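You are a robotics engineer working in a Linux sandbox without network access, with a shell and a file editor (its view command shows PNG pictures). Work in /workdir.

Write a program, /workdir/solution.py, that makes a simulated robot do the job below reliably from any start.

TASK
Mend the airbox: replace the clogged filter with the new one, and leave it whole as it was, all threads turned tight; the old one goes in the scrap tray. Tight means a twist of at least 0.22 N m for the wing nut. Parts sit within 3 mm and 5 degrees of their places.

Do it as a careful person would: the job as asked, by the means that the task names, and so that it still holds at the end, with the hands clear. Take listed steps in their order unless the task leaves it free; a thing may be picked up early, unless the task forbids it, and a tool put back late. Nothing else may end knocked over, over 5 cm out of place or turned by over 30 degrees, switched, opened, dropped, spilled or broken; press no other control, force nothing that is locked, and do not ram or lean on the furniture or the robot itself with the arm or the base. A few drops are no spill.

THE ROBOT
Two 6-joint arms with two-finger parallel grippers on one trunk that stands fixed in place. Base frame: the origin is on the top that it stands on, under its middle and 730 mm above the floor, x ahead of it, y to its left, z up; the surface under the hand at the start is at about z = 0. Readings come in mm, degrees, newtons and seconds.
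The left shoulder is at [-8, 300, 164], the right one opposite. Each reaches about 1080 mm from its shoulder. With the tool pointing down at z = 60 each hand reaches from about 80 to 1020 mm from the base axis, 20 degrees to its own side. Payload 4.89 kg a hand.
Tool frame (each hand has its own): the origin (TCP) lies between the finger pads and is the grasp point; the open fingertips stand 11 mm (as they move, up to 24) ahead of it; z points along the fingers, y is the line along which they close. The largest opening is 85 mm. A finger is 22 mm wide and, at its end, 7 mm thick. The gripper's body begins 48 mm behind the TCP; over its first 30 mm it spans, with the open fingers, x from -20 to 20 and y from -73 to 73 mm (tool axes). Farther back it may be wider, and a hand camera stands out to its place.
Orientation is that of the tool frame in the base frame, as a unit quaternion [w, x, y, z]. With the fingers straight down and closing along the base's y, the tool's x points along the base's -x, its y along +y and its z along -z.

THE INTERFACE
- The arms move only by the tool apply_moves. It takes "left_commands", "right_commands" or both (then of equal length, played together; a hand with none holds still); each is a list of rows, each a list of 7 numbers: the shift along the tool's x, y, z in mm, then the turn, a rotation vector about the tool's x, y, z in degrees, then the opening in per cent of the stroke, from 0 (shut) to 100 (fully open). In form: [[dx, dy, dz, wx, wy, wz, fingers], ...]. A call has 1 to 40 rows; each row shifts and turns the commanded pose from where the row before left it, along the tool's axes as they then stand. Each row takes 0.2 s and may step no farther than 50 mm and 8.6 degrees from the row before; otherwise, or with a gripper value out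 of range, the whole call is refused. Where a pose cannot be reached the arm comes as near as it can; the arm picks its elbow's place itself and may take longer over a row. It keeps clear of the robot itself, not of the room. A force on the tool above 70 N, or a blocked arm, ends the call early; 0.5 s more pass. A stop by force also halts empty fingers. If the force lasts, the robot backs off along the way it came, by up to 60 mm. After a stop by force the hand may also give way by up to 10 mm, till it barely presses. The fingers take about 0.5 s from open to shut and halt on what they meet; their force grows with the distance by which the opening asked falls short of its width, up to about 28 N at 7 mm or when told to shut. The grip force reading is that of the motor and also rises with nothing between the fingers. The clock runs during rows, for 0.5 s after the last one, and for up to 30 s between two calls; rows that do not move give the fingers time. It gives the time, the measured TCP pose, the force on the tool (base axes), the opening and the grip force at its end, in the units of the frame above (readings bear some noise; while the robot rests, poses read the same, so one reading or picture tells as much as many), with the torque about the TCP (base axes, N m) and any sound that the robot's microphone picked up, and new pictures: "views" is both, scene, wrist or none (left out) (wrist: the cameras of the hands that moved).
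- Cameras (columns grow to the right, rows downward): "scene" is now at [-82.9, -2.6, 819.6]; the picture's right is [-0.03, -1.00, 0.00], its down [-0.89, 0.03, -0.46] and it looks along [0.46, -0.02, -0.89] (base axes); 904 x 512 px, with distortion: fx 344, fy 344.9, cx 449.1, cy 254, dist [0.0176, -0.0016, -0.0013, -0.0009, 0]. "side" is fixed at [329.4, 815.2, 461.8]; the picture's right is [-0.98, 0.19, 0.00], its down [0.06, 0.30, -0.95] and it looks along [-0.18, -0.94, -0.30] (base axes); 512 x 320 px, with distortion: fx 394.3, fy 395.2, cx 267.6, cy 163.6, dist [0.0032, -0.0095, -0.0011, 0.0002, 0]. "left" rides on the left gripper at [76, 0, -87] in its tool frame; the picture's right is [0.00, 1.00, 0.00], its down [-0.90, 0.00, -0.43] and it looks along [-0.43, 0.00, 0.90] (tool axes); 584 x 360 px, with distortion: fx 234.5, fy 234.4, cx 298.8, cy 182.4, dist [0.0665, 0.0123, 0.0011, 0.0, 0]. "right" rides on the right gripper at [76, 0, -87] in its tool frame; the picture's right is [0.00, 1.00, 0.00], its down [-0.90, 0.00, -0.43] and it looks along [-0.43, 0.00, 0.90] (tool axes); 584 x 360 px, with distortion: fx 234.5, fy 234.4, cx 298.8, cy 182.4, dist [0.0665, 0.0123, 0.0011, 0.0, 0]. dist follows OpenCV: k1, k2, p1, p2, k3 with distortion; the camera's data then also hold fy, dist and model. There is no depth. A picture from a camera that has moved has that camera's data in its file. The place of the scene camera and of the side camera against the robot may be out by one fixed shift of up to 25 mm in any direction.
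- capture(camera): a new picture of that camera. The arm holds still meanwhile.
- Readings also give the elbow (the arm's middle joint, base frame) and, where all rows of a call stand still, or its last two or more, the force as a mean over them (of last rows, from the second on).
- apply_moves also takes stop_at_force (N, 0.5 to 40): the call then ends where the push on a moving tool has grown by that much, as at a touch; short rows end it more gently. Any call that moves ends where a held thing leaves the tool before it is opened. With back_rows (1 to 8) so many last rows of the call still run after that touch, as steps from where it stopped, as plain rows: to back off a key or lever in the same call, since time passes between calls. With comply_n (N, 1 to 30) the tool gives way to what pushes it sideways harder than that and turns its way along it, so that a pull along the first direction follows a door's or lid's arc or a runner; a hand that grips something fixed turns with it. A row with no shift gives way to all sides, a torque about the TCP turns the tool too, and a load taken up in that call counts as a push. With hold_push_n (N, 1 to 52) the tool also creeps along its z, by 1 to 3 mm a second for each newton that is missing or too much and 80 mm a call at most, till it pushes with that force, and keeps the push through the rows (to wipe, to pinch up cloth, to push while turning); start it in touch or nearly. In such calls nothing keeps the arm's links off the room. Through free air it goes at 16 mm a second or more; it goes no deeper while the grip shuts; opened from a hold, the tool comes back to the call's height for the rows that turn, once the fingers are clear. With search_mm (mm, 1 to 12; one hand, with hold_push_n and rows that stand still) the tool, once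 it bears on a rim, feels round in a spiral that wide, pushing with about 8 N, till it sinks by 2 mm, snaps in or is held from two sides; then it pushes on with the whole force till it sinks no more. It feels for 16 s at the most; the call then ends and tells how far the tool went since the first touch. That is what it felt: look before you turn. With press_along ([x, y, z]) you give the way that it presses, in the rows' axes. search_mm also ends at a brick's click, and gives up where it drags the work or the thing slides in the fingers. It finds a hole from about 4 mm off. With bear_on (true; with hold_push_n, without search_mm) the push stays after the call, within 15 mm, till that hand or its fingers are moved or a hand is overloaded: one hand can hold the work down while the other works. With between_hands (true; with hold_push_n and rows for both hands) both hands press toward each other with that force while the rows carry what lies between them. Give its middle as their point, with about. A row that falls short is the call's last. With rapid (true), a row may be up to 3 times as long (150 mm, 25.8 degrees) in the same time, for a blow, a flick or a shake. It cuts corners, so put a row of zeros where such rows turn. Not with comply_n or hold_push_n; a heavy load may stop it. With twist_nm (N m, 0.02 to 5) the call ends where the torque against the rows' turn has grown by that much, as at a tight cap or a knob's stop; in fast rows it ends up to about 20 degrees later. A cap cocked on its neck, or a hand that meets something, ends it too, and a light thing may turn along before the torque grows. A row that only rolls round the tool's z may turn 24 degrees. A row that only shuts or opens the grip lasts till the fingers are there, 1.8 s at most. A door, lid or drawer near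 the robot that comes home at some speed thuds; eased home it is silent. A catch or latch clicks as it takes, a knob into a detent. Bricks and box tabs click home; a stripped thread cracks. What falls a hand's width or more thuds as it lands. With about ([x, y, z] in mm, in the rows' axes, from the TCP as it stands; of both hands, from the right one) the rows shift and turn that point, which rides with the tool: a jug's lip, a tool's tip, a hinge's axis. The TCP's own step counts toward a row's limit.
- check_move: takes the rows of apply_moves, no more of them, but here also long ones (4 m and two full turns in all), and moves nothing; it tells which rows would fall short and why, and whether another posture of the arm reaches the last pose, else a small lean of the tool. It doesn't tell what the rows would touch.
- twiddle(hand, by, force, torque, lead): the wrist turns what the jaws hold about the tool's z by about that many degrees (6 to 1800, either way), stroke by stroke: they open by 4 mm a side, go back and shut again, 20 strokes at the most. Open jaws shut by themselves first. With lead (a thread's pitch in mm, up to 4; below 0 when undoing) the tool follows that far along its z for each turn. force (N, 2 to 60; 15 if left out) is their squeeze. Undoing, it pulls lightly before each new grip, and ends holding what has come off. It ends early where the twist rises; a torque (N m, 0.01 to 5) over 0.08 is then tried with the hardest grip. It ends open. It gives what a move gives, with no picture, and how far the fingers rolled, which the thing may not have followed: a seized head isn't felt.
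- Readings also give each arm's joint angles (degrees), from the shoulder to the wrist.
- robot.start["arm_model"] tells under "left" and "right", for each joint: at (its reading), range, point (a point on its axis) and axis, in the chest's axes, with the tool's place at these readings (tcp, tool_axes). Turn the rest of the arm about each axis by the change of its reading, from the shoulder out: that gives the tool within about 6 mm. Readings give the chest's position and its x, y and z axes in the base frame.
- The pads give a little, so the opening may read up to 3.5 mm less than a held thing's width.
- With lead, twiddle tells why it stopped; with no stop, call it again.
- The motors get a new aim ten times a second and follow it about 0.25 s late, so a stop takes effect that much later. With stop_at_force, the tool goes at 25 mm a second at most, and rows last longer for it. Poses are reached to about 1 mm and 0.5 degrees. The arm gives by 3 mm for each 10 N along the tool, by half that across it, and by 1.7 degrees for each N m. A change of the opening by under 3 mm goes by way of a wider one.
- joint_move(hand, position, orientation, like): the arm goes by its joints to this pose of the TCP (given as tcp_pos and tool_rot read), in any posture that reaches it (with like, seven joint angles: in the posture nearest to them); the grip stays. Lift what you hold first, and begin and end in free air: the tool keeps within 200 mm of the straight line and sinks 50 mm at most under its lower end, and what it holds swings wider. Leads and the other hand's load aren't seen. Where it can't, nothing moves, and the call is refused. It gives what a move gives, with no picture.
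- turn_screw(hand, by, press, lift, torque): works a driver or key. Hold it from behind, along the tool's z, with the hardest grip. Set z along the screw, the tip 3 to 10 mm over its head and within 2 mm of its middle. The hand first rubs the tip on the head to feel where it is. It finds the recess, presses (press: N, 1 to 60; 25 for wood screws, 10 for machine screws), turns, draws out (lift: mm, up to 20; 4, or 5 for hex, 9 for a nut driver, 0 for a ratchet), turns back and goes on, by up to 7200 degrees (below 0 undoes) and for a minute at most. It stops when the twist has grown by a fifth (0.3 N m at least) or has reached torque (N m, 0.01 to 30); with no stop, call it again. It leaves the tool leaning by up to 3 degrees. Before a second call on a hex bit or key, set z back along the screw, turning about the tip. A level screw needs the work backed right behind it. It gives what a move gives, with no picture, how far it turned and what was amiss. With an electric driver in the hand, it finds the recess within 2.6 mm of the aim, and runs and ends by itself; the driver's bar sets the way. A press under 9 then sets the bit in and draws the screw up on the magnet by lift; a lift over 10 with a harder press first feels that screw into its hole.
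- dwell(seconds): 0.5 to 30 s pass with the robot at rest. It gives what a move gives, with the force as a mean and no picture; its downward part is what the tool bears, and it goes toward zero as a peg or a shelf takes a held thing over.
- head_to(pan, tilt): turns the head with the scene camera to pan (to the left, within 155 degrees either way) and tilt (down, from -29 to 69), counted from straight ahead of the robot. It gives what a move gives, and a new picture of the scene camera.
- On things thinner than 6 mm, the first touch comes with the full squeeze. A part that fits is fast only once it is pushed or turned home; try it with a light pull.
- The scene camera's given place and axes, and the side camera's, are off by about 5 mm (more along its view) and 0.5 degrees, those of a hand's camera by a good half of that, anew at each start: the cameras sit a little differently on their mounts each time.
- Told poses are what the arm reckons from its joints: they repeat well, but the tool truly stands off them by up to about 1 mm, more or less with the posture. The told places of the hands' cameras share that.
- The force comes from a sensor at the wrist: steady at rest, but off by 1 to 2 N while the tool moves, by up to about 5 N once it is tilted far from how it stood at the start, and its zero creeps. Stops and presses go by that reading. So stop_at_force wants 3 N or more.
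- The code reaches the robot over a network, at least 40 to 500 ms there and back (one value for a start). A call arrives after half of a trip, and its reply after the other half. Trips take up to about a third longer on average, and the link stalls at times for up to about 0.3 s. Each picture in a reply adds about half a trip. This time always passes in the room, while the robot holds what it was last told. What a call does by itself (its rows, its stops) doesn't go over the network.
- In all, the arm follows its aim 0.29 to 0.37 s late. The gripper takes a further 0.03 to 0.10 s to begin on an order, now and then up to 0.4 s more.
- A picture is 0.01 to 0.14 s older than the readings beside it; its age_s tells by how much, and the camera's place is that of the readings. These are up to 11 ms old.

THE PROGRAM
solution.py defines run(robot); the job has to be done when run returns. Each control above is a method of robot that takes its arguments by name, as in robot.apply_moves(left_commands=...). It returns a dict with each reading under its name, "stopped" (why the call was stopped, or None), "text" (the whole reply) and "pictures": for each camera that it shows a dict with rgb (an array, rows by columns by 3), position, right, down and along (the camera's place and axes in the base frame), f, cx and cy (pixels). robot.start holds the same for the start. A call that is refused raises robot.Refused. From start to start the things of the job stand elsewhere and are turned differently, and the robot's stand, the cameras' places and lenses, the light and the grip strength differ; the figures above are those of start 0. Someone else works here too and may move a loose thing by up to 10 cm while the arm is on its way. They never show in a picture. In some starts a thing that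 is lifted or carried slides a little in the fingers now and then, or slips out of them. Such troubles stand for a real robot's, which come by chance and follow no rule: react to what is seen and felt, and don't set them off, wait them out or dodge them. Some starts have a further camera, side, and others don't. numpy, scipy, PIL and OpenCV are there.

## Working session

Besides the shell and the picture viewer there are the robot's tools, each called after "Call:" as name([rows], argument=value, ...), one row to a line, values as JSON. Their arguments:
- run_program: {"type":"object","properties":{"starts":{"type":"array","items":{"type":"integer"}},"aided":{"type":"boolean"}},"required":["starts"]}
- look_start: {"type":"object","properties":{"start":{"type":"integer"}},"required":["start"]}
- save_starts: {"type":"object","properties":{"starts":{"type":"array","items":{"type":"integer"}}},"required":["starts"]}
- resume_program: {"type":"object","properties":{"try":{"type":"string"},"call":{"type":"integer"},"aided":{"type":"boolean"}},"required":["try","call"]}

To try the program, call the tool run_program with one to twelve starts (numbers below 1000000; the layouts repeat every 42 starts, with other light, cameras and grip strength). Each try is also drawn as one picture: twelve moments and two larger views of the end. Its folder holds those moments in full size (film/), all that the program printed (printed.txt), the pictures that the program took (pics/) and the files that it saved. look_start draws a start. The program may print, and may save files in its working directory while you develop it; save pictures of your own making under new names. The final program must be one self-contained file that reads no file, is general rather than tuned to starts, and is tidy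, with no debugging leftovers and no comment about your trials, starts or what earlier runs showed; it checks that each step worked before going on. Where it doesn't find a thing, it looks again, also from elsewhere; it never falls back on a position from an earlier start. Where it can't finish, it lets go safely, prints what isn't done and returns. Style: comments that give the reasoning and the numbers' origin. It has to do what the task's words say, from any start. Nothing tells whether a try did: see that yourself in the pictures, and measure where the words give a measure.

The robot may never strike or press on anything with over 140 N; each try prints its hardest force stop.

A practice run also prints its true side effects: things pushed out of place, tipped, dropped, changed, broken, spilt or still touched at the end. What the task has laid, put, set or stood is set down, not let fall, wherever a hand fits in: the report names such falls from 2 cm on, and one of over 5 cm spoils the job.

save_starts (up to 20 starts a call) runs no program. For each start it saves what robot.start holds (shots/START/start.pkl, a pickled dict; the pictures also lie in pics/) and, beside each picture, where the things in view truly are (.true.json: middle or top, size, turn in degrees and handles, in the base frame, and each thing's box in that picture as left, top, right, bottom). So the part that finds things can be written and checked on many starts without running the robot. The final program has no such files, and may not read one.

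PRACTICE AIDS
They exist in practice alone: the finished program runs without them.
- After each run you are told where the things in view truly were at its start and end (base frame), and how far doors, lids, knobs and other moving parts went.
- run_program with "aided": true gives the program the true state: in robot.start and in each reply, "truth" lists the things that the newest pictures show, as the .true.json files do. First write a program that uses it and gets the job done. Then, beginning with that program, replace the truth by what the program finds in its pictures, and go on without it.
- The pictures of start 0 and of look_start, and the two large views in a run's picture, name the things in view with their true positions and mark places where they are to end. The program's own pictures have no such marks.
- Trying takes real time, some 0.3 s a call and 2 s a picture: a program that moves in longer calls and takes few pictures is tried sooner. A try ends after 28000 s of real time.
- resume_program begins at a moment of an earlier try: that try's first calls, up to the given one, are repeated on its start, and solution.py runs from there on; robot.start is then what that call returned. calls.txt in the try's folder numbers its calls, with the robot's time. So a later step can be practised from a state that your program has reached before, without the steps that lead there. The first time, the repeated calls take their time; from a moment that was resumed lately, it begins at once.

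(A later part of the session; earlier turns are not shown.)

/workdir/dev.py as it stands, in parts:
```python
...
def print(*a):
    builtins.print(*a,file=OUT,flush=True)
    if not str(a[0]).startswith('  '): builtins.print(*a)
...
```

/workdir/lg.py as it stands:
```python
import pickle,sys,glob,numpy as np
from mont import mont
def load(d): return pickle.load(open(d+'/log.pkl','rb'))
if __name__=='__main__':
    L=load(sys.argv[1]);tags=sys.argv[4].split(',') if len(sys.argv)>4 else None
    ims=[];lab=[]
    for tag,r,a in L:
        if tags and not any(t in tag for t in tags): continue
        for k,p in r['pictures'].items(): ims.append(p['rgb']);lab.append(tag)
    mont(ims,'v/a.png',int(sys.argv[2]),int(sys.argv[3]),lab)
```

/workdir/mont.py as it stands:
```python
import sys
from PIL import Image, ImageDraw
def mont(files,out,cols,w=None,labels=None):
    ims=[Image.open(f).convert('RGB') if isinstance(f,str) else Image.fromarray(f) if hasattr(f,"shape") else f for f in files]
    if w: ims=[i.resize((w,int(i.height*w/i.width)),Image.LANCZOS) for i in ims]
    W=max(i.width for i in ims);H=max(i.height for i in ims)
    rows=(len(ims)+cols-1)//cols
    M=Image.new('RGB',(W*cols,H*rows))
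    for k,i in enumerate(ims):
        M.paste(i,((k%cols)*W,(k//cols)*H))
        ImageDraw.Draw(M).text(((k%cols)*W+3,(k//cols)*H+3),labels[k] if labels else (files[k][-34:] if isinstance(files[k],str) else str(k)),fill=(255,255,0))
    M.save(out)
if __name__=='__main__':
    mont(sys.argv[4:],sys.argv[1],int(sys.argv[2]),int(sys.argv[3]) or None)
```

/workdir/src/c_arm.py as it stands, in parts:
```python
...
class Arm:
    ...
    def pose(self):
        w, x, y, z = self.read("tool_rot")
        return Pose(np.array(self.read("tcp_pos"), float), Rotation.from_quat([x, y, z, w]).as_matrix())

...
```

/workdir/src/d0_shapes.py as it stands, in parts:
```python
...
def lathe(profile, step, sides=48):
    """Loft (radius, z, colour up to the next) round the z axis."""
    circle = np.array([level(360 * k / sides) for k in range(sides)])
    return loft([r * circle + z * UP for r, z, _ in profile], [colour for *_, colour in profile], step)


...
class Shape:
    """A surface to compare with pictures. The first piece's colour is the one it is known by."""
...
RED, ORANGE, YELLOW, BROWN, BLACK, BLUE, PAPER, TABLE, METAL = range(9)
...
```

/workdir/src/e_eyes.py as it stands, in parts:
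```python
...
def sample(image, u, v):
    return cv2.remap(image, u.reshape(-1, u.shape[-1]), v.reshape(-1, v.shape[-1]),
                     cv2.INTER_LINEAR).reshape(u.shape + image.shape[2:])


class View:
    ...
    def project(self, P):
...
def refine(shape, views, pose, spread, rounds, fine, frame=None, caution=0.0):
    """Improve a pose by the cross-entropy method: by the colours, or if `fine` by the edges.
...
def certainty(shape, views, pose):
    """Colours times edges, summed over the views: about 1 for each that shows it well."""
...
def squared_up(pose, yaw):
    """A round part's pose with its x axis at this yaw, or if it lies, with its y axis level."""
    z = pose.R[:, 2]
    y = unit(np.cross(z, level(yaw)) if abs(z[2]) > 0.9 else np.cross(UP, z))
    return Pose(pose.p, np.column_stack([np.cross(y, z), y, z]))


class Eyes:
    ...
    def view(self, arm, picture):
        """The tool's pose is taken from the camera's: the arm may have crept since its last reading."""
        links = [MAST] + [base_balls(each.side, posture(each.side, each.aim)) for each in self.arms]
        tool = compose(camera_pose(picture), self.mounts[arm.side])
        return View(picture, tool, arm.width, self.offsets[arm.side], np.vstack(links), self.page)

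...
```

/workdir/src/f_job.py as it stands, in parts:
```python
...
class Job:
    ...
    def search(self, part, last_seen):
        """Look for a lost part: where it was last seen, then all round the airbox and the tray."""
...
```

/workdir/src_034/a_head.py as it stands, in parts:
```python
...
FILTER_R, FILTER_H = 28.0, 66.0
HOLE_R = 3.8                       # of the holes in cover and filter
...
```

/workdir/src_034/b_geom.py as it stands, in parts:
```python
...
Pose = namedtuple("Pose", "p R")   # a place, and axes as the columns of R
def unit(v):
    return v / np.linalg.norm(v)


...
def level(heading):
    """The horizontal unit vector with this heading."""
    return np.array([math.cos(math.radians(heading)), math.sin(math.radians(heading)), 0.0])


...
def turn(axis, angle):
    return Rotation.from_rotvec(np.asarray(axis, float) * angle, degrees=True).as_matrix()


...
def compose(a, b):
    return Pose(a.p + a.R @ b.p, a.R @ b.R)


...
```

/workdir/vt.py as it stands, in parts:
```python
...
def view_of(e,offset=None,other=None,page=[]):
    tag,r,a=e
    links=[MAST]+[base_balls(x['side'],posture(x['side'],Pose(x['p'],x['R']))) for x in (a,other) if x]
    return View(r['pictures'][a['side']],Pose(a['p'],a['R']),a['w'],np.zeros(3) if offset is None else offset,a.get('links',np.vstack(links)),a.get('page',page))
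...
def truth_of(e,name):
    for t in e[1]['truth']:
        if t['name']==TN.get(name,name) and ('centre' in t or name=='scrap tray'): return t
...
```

```bash
cd /workdir && cat > t40.py <<'EOF'
from vt import *
L=load('runs/035_start7')
ims=[];lab=[]
for k in (15,16,17,18,27,32,33,34,35,36,39,40,41,46):
    ims.append(L[k][1]['pictures'][L[k][2]['side']]['rgb']);lab.append(f'{k} {L[k][0]}')
mont(ims[:12],'v/a.png',3,584,lab)
print(L[33][1]['truth'])
EOF
OMP_NUM_THREADS=1 python3 t40.py
```

```text
[{'name': 'new filter', 'centre': [264.0, 16.0, 27.0], 'size': [53.0, 56.0, 66.0], 'yaw': 77.0, 'tilt': 90, 'foot_top_z': [-8.0, 62.0]}, {'name': 'airbox cover', 'centre': [130.0, -100.0, 121.0], 'size': [86.0, 86.0, 86.0], 'yaw': -90.0, 'tilt': 0, 'foot_top_z': [78.0, 164.0]}, {'name': 'wing nut', 'centre': [130.0, -100.0, 174.0], 'size': [38.0, 14.0, 19.0], 'yaw': -90.0, 'tilt': 0, 'foot_top_z': [164.0, 183.0]}, {'name': 'scrap tray', 'top': [140.0, 230.0, 4.0], 'size': [150.0, 120.0], 'yaw': -90.0}, {'name': 'leaflet', 'centre': [477.0, -33.0, 133.0], 'size': [420.0, 193.0, 265.0], 'yaw': -79.0, 'tilt': 0, 'foot_top_z': [0.0, 265.0]}, {'name': 'scrap tray', 'centre': [140.0, 230.0, 15.0], 'size': [160.0, 130.0, 30.0], 'yaw': -90.0, 'tilt': 0, 'foot_top_z': [0.0, 30.0]}]
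```

View /workdir/v/a.png

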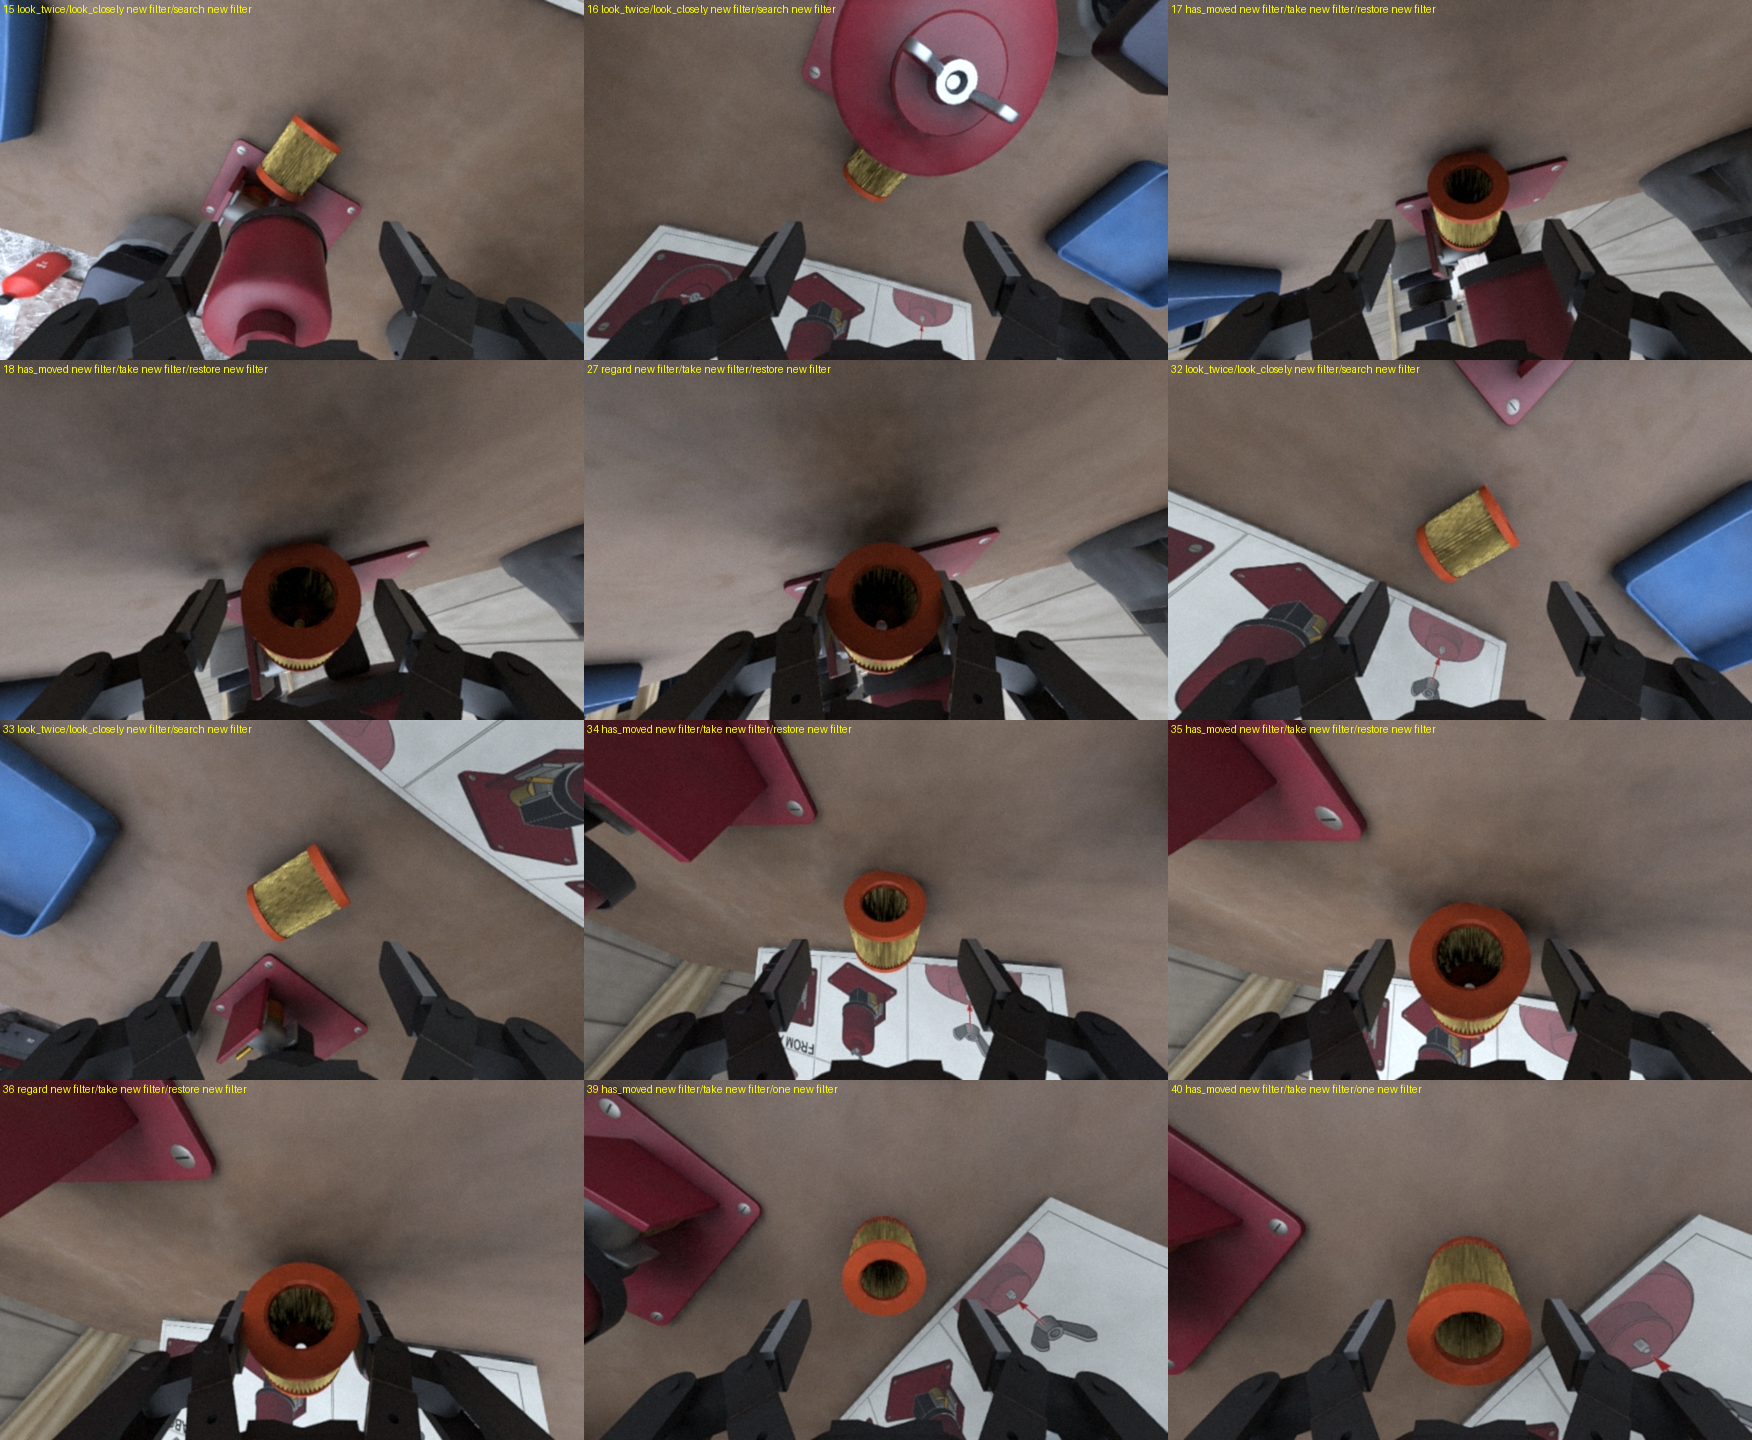

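```bash
cd /workdir
cat > t41.py <<'EOF'
from vt import *
import re
def shape_with(inner,caps=ORANGE,pleats=YELLOW):
    r, h, paper = FILTER_R, FILTER_H, FILTER_R - 1.4
    return Shape(lathe([(0, 0, inner), (15, 0, caps), (r, 0, caps), (r, 7, caps), (paper, 9, pleats),
                        (paper, h - 7, caps), (r, h - 7, caps), (r, h, caps), (HOLE_R, h, BLACK), (0, h, BLACK)], 6))
S={'black':shape_with(BLACK),'yellow':shape_with(YELLOW)}
F=turn(level(0),180)
for run in ('035_start7','035_start2','035_start3','035_start17'):
    L=load('runs/'+run)
    for line in open(f'runs/{run}/out.txt'):
        m=re.search(r'#(\d+) find_again new filter . False -> \((\S+), \[(.*)\]/y(\S+)/t(\d+)\)',line)
        if not m: continue
        k=int(m[1]);p=np.array(m[3].split(),float);y=float(m[4]);t=float(m[5])
        tr=truth_of(L[k],'new filter')
        if t>8:
            c=np.array(tr['centre']);z=unit(c-p);R=squared_up(Pose(p,np.column_stack([z,z,z])),0).R
        else: R=np.eye(3)
        if k%3: continue
        v=view_of(L[k]);out=[]
        for name,s in S.items():
            for fl in (np.eye(3),F):
                P=compose(Pose(p,R),Pose(s.middle-fl@s.middle,fl))
                P,_=refine(s,[v],P,(2.5,2.5,0,0,0,4*(t>8)),24,fine=True,caution=0.002)
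                out.append(certainty(s,[v],P))
        print(run,k,m[2],'t',t,'true tilt',tr['tilt'],np.array(out),flush=True)
EOF
OMP_NUM_THREADS=1 python3 t41.py
```

```text
035_start7 18 0.50 t 98.0 true tilt 84 [0.34 0.24 0.34 0.29]
035_start7 21 0.47 t 98.0 true tilt 84 [0.33 0.26 0.33 0.39]
035_start7 24 0.45 t 98.0 true tilt 84 [0.36 0.27 0.36 0.37]Traceback (most recent call last):
  File "/workdir/t41.py", line 26, in <module>
    print(run,k,m[2],'t',t,'true tilt',tr['tilt'],np.array(out),flush=True)
                                       ~~^^^^^^^^
TypeError: 'NoneType' object is not subscriptable
```

```bash
cd /workdir && sed -i "s/if t>8:/if t>8 and not tr: continue\n        if t>8:/; s/tr\['tilt'\]/tr and tr['tilt']/" t41.py && OMP_NUM_THREADS=1 python3 t41.py
```

```text
035_start7 18 0.50 t 98.0 true tilt 84 [0.34 0.24 0.34 0.29]
035_start7 21 0.47 t 98.0 true tilt 84 [0.33 0.26 0.33 0.39]
035_start7 24 0.45 t 98.0 true tilt 84 [0.36 0.27 0.36 0.37]
035_start7 39 0.74 t 0.0 true tilt None [0.57 0.44 0.57 0.82]
035_start7 51 0.70 t 0.0 true tilt 180 [0.59 0.45 0.59 0.88]
035_start7 63 0.65 t 0.0 true tilt 180 [0.51 0.44 0.51 0.85]
035_start7 72 0.10 t 179.0 true tilt 180 [0.1  0.14 0.36 0.14]
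035_start7 78 0.04 t 179.0 true tilt 180 [0.01 0.12 0.31 0.12]
035_start7 84 0.47 t 179.0 true tilt 180 [0.11 0.16 0.37 0.16]
035_start7 87 0.75 t 90.0 true tilt 90 [0.71 0.56 0.71 0.88]
035_start2 18 1.09 t 0.0 true tilt 0 [0.66 0.39 0.66 0.39]
035_start2 21 1.25 t 0.0 true tilt 0 [1.01 0.49 1.01 0.5 ]
035_start2 30 1.07 t 0.0 true tilt 0 [0.5  0.31 0.5  0.32]
035_start2 33 1.23 t 0.0 true tilt 0 [0.96 0.44 0.96 0.46]
035_start2 42 1.19 t 0.0 true tilt 0 [0.64 0.41 0.64 0.43]
035_start2 45 1.26 t 0.0 true tilt 0 [1.04 0.51 1.04 0.51]
035_start2 54 0.53 t 90.0 true tilt 90 [0.31 0.46 0.31 0.77]
035_start2 57 1.07 t 90.0 true tilt 90 [0.88 0.87 0.88 1.14]
035_start3 18 0.74 t 91.0 true tilt 90 [0.26 0.3  0.26 0.56]
035_start3 21 1.07 t 90.0 true tilt 90 [0.92 0.64 0.92 0.87]
035_start3 27 0.79 t 0.0 true tilt 180 [0.59 0.52 0.59 0.97]
035_start3 39 0.81 t 0.0 true tilt None [0.67 0.54 0.67 1.04]
035_start3 51 0.76 t 0.0 true tilt None [0.66 0.54 0.66 1.01]
035_start3 54 0.72 t 0.0 true tilt None [0.44 0.41 0.44 0.6 ]
035_start3 60 0.65 t 0.0 true tilt None [0.61 0.39 0.61 0.61]
035_start17 18 1.08 t 0.0 true tilt 0 [0.52 0.31 0.52 0.31]
035_start17 21 1.24 t 0.0 true tilt 0 [1.05 0.47 1.05 0.47]
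035_start17 30 1.24 t 90.0 true tilt 90 [0.58 0.95 0.58 0.94]
035_start17 33 1.58 t 90.0 true tilt 90 [1.31 1.38 1.31 1.38]
035_start17 45 1.38 t 91.0 true tilt 90 [1.22 1.27 1.22 1.27]
035_start17 60 1.45 t 90.0 true tilt 90 [1.31 1.31 1.31 1.31]
035_start17 63 0.58 t 90.0 true tilt 90 [0.99 0.39 0.99 0.39]
035_start17 66 0.59 t 90.0 true tilt 90 [1.03 0.4  1.03 0.4 ]
035_start17 69 0.52 t 90.0 true tilt 90 [0.81 0.31 0.81 0.31]
035_start17 72 0.46 t 90.0 true tilt 90 [0.85 0.33 0.85 0.33]
035_start17 78 1.19 t 90.0 true tilt 90 [0.46 0.76 0.46 0.76]
035_start17 81 1.60 t 90.0 true tilt 90 [1.34 1.35 1.34 1.36]
035_start17 84 0.78 t 90.0 true tilt 90 [0.81 0.32 0.81 0.32]
035_start17 87 0.82 t 90.0 true tilt 90 [0.83 0.33 0.83 0.33]
035_start17 90 0.79 t 90.0 true tilt 90 [0.83 0.33 0.83 0.34]
035_start17 102 1.50 t 90.0 true tilt 90 [1.33 1.35 1.33 1.35]
035_start17 105 0.82 t 90.0 true tilt 90 [0.82 0.31 0.82 0.3 ]
035_start17 108 0.83 t 90.0 true tilt 90 [0.86 0.32 0.86 0.32]
035_start17 111 0.66 t 90.0 true tilt 90 [0.97 0.38 0.97 0.38]
035_start17 126 0.72 t 0.0 true tilt 180 [0.29 0.18 0.29 0.43]
035_start17 129 0.78 t 0.0 true tilt 180 [0.52 0.44 0.52 0.86]
035_start17 138 0.97 t 0.0 true tilt 180 [0.57 0.43 0.57 0.53]
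035_start17 141 0.95 t 0.0 true tilt 180 [0.64 0.57 0.64 0.89]
```

```bash
cd /workdir && cat > t42.py <<'EOF'
from vt import *
import re
def contrast(view,pose):
    for z,s in ((0,-1),(FILTER_H,1)):
        end=pose.p+z*pose.R[:,2];facing=s*unit(view.position-end)@pose.R[:,2]
        if facing>0.2:
            rings=np.array([[r*level(h) for h in range(0,360,15)] for r in (9.5,21.5)])
            u,v=view.project(end+rings@pose.R.T)
            inner,outer=np.median(sample(view.tint,u,v),axis=1)
            return f'end {z} facing {facing:.2f} open {sample(view.open,u,v).mean():.2f} d {inner-outer} |{np.linalg.norm(inner-outer):.2f}|'
for run in ('035_start7','035_start2','035_start3','035_start17','034_start27','034_start46','034_start47','034_start49','034_start52'):
    L=load('runs/'+run)
    for line in open(f'runs/{run}/out.txt'):
        m=re.search(r'#(\d+) find_again (\w+ filter) . \w+ -> \((\S+), \[(.*)\]/y(\S+)/t(\d+)\)',line)
        if not m: continue
        k=int(m[1]);p=np.array(m[4].split(),float);y=float(m[5]);t=float(m[6])
        tr=truth_of(L[k],m[2])
        if 8<t<170 and not tr: continue
        if 8<t<170:
            c=np.array(tr['centre']);z=unit(c-p);R=squared_up(Pose(p,np.column_stack([z,z,z])),0).R
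        else: R=turn(level(0),t)
        if k%2 and run[2]=='5': continue
        v=view_of(L[k],L[k][2]['offset'])
        print(run,k,m[2],m[3],'t',t,'true',tr and tr['tilt'],contrast(v,Pose(p,R)),flush=True)
EOF
OMP_NUM_THREADS=1 python3 t42.py
```

```text
035_start7 10 new filter 1.20 t 0.0 true 0 end 66.0 facing 0.86 open 1.00 d [ 0.01 -0.02 -0.01] |0.02|
035_start7 18 new filter 0.50 t 98.0 true 84 end 66.0 facing 0.91 open 1.00 d [-0.7   0.4  -1.35] |1.57|
035_start7 20 new filter 0.79 t 98.0 true 84 end 66.0 facing 0.79 open 1.00 d [-0.64  0.13 -0.75] |0.99|
035_start7 22 new filter 0.68 t 98.0 true 84 end 66.0 facing 0.78 open 1.00 d [-0.64  0.11 -1.14] |1.31|
035_start7 24 new filter 0.45 t 98.0 true 84 end 66.0 facing 0.91 open 1.00 d [-0.69  0.27 -1.38] |1.56|
035_start7 26 new filter 0.51 t 98.0 true 84 end 66.0 facing 0.91 open 1.00 d [-0.7   0.22 -1.31] |1.50|
035_start7 34 new filter 0.80 t 90.0 true 90 end 66.0 facing 0.81 open 1.00 d [-0.73  0.04 -0.42] |0.84|
035_start7 38 new filter 0.77 t 0.0 true None end 66.0 facing 0.90 open 1.00 d [-0.54 -0.23 -1.28] |1.40|
035_start7 40 new filter 0.76 t 0.0 true None end 66.0 facing 0.71 open 1.00 d [-0.69 -0.01 -0.31] |0.75|
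035_start7 46 new filter 0.75 t 0.0 true 180 end 66.0 facing 0.88 open 1.00 d [-0.69  0.02 -0.49] |0.85|
035_start7 50 new filter 0.74 t 0.0 true 180 end 66.0 facing 0.86 open 1.00 d [-0.69 -0.03 -0.58] |0.90|
035_start7 52 new filter 0.70 t 0.0 true 180 end 66.0 facing 0.71 open 1.00 d [-0.7   0.01 -0.31] |0.77|
035_start7 58 new filter 0.76 t 0.0 true 180 end 66.0 facing 0.86 open 1.00 d [-0.69 -0.01 -0.48] |0.84|
035_start7 62 new filter 0.71 t 0.0 true 180 end 66.0 facing 0.86 open 1.00 d [-0.69 -0.01 -0.56] |0.89|
035_start7 64 new filter 0.75 t 0.0 true 180 end 66.0 facing 0.71 open 1.00 d [-0.69 -0.01 -0.3 ] |0.75|
035_start7 70 new filter 0.84 t 179.0 true 180 end 0 facing 0.71 open 1.00 d [-0.38 -0.49 -1.79] |1.89|
035_start7 72 new filter 0.10 t 179.0 true 180 end 0 facing 0.80 open 1.00 d [-0.44 -0.48 -1.68] |1.80|
035_start7 78 new filter 0.04 t 179.0 true 180 end 0 facing 0.82 open 1.00 d [-0.42 -0.57 -1.66] |1.80|
035_start7 84 new filter 0.47 t 179.0 true 180 end 0 facing 0.81 open 1.00 d [-0.41 -0.54 -1.66] |1.79|
035_start7 88 new filter 0.68 t 90.0 true 90 end 66.0 facing 0.79 open 1.00 d [-0.66 -0.01 -0.45] |0.80|
035_start7 92 new filter 0.77 t 0.0 true 180 end 66.0 facing 0.90 open 1.00 d [-0.33 -0.38 -1.9 ] |1.96|
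035_start2 10 new filter 1.25 t 0.0 true 0 end 66.0 facing 0.86 open 1.00 d [ 0.01 -0.04 -0.03] |0.05|
035_start2 18 new filter 1.09 t 0.0 true 0 end 66.0 facing 0.69 open 1.00 d [ 0.    0.01 -0.01] |0.02|
035_start2 22 new filter 1.25 t 0.0 true 0 end 66.0 facing 0.86 open 1.00 d [-0.   -0.   -0.03] |0.03|
035_start2 30 new filter 1.07 t 0.0 true 0 end 66.0 facing 0.70 open 1.00 d [-0.01  0.02 -0.1 ] |0.10|
035_start2 34 new filter 1.30 t 0.0 true 0 end 66.0 facing 0.86 open 1.00 d [ 0.01 -0.02 -0.03] |0.04|
035_start2 42 new filter 1.19 t 0.0 true 0 end 66.0 facing 0.69 open 1.00 d [ 0.02 -0.01  0.04] |0.05|
035_start2 46 new filter 1.33 t 0.0 true 0 end 66.0 facing 0.86 open 1.00 d [ 0.01 -0.01 -0.01] |0.01|
035_start2 54 new filter 0.53 t 90.0 true 90 end 66.0 facing 0.73 open 1.00 d [-0.7   0.06 -0.24] |0.75|
035_start2 58 new filter 0.72 t 90.0 true 90 end 66.0 facing 0.78 open 1.00 d [-0.66  0.06 -0.41] |0.78|
035_start2 62 new filter 0.81 t 0.0 true 180 end 66.0 facing 0.89 open 1.00 d [-0.38 -0.22 -1.9 ] |1.95|
035_start3 10 new filter 1.08 t 0.0 true 0 end 66.0 facing 0.87 open 1.00 d [ 0.    0.01 -0.04] |0.04|
035_start3 18 new filter 0.74 t 91.0 true 90 end 66.0 facing 0.75 open 1.00 d [-0.73  0.08 -0.22] |0.77|
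035_start3 22 new filter 0.77 t 90.0 true 90 end 66.0 facing 0.78 open 1.00 d [-0.71  0.05 -0.2 ] |0.74|
035_start3 26 new filter 0.87 t 0.0 true 180 end 66.0 facing 0.82 open 1.00 d [-0.65 -0.05 -0.76] |1.00|
035_start3 28 new filter 0.74 t 0.0 true 180 end 66.0 facing 0.72 open 1.00 d [-0.69  0.02 -0.39] |0.79|
035_start3 34 new filter 0.65 t 0.0 true 180 end 66.0 facing 0.87 open 1.00 d [-0.67 -0.01 -1.07] |1.26|
035_start3 38 new filter 0.80 t 0.0 true None end 66.0 facing 0.86 open 1.00 d [-0.69 -0.   -0.67] |0.96|
035_start3 40 new filter 0.74 t 0.0 true None end 66.0 facing 0.73 open 1.00 d [-0.69  0.   -0.36] |0.78|
035_start3 46 new filter 1.10 t 0.0 true 180 end 66.0 facing 0.75 open 1.00 d [-0.67 -0.02 -0.84] |1.07|
035_start3 50 new filter 1.03 t 0.0 true None end 66.0 facing 0.73 open 1.00 d [-0.69  0.03 -0.5 ] |0.86|
035_start3 52 new filter 0.71 t 0.0 true None end 66.0 facing 0.72 open 1.00 d [-0.69 -0.02 -0.39] |0.79|
035_start3 54 new filter 0.72 t 0.0 true None end 66.0 facing 0.72 open 1.00 d [-0.69 -0.01 -0.38] |0.79|
035_start3 60 new filter 0.65 t 0.0 true None end 66.0 facing 0.96 open 1.00 d [-0.39 -0.01 -1.8 ] |1.85|
035_start3 64 new filter 0.84 t 0.0 true None end 66.0 facing 0.96 open 1.00 d [-0.25 -0.23 -1.86] |1.90|
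035_start17 10 new filter 1.06 t 0.0 true 0 end 66.0 facing 0.86 open 1.00 d [-0.    0.01 -0.03] |0.03|
035_start17 18 new filter 1.08 t 0.0 true 0 end 66.0 facing 0.71 open 1.00 d [-0.   -0.01  0.07] |0.07|
035_start17 22 new filter 1.19 t 0.0 true 0 end 66.0 facing 0.86 open 1.00 d [ 0.   -0.   -0.03] |0.03|
035_start17 30 new filter 1.24 t 90.0 true 90 None
035_start17 34 new filter 1.58 t 90.0 true 90 None
035_start17 40 new filter 1.40 t 91.0 true 90 None
035_start17 50 new filter 1.42 t 91.0 true 90 None
035_start17 56 new filter 1.22 t 91.0 true 90 None
035_start17 60 new filter 1.45 t 90.0 true 90 None
035_start17 62 new filter 0.76 t 90.0 true 90 end 66.0 facing 0.94 open 1.00 d [ 0.   -0.01  0.  ] |0.01|
035_start17 64 new filter 0.85 t 90.0 true 90 end 66.0 facing 0.91 open 1.00 d [ 0.01 -0.02  0.01] |0.02|
035_start17 66 new filter 0.59 t 90.0 true 90 end 66.0 facing 0.86 open 1.00 d [ 0.02 -0.05 -0.03] |0.06|
035_start17 68 new filter 0.84 t 90.0 true 90 end 66.0 facing 0.94 open 1.00 d [ 0.01 -0.    0.  ] |0.01|
035_start17 70 new filter 0.85 t 90.0 true 90 end 66.0 facing 0.94 open 1.00 d [ 0.01 -0.01  0.  ] |0.01|
035_start17 72 new filter 0.46 t 90.0 true 90 end 66.0 facing 0.99 open 1.00 d [ 0.   -0.    0.01] |0.01|
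035_start17 78 new filter 1.19 t 90.0 true 90 None
035_start17 82 new filter 1.43 t 90.0 true 90 None
035_start17 84 new filter 0.78 t 90.0 true 90 end 66.0 facing 0.94 open 1.00 d [-0.  0.  0.] |0.00|
035_start17 86 new filter 0.80 t 90.0 true 90 end 66.0 facing 0.94 open 1.00 d [-0.   -0.01  0.01] |0.02|
035_start17 88 new filter 0.48 t 90.0 true 90 end 66.0 facing 1.00 open 1.00 d [ 0.   -0.02 -0.01] |0.02|
035_start17 90 new filter 0.79 t 90.0 true 90 end 66.0 facing 0.94 open 1.00 d [ 0.01 -0.02  0.01] |0.02|
035_start17 92 new filter 0.72 t 90.0 true 90 end 66.0 facing 0.91 open 1.00 d [-0.   -0.01 -0.01] |0.01|
035_start17 98 new filter 1.16 t 91.0 true 90 None
035_start17 102 new filter 1.50 t 90.0 true 90 None
035_start17 104 new filter 0.76 t 90.0 true 90 end 66.0 facing 0.94 open 1.00 d [ 0.   -0.03 -0.  ] |0.03|
035_start17 106 new filter 0.62 t 90.0 true 90 end 66.0 facing 0.84 open 1.00 d [ 0.02 -0.04 -0.07] |0.08|
035_start17 108 new filter 0.83 t 90.0 true 90 end 66.0 facing 0.94 open 1.00 d [ 0.   -0.02 -0.  ] |0.02|
035_start17 110 new filter 0.82 t 90.0 true 90 end 66.0 facing 0.94 open 1.00 d [ 0.01 -0.    0.01] |0.01|
035_start17 112 new filter 0.79 t 90.0 true 90 end 66.0 facing 0.92 open 1.00 d [ 0.   -0.02 -0.01] |0.02|
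035_start17 118 new filter 1.42 t 91.0 true 90 None
035_start17 126 new filter 0.72 t 0.0 true 180 end 66.0 facing 0.71 open 1.00 d [-0.66 -0.08 -0.67] |0.94|
035_start17 130 new filter 0.74 t 0.0 true 180 end 66.0 facing 0.86 open 1.00 d [-0.51 -0.01 -1.79] |1.86|
035_start17 138 new filter 0.97 t 0.0 true 180 end 66.0 facing 0.54 open 1.00 d [-0.62 -0.06 -0.7 ] |0.93|
034_start46 17 clogged filter 0.82 t 0.0 true 0 end 66.0 facing 0.77 open 1.00 d [-0.   -0.   -0.05] |0.05|
034_start46 18 new filter 1.24 t 0.0 true 0 end 66.0 facing 0.76 open 1.00 d [-0.    0.   -0.01] |0.01|
034_start46 19 new filter 1.07 t 0.0 true 0 end 66.0 facing 0.58 open 1.00 d [ 0.01 -0.04  0.1 ] |0.11|
034_start46 24 new filter 0.89 t 0.0 true 0 end 66.0 facing 0.77 open 1.00 d [ 0.    0.02 -0.06] |0.06|
034_start47 19 clogged filter 1.30 t 0.0 true 0 end 66.0 facing 0.73 open 1.00 d [0. 0. 0.] |0.00|
034_start47 20 clogged filter 1.19 t 0.0 true 0 end 66.0 facing 0.77 open 1.00 d [ 0. -0. -0.] |0.00|
034_start47 21 clogged filter 1.14 t 0.0 true 0 end 66.0 facing 0.61 open 1.00 d [ 0.    0.   -0.01] |0.02|
034_start47 24 clogged filter 1.01 t 0.0 true 0 end 66.0 facing 0.77 open 1.00 d [ 0.   -0.   -0.04] |0.04|
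034_start47 25 new filter 1.32 t 0.0 true 0 end 66.0 facing 0.89 open 1.00 d [ 0.01 -0.02 -0.01] |0.02|
034_start47 26 new filter 1.20 t 0.0 true 0 end 66.0 facing 0.76 open 1.00 d [-0.   -0.01  0.09] |0.09|
034_start47 32 new filter 1.25 t 0.0 true 0 end 66.0 facing 0.88 open 1.00 d [ 0.01  0.   -0.03] |0.04|
034_start47 33 new filter 1.11 t 0.0 true 0 end 66.0 facing 0.76 open 1.00 d [ 0.01 -0.02 -0.08] |0.08|
034_start47 38 new filter 1.12 t 0.0 true 0 end 66.0 facing 0.89 open 1.00 d [-0.    0.02 -0.05] |0.05|
034_start49 17 clogged filter 1.10 t 0.0 true 0 end 66.0 facing 0.77 open 1.00 d [ 0.   -0.   -0.01] |0.01|
034_start49 18 new filter 1.24 t 0.0 true 0 end 66.0 facing 0.88 open 1.00 d [ 0.01 -0.01  0.01] |0.02|
034_start49 19 new filter 1.20 t 0.0 true 0 end 66.0 facing 0.75 open 1.00 d [ 0.01 -0.01  0.13] |0.13|
034_start49 24 new filter 1.14 t 0.0 true 0 end 66.0 facing 0.88 open 1.00 d [-0.01  0.01 -0.03] |0.03|
034_start52 17 clogged filter 0.71 t 0.0 true 0 end 66.0 facing 0.76 open 1.00 d [-0.   -0.   -0.01] |0.01|
034_start52 18 new filter 1.18 t 0.0 true 0 end 66.0 facing 0.87 open 1.00 d [ 0.01 -0.02 -0.02] |0.03|
034_start52 19 new filter 1.07 t 0.0 true 0 end 66.0 facing 0.73 open 1.00 d [ 0.01 -0.03 -0.11] |0.11|
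034_start52 24 new filter 1.01 t 0.0 true 0 end 66.0 facing 0.87 open 1.00 d [-0.    0.03 -0.07] |0.07|
```

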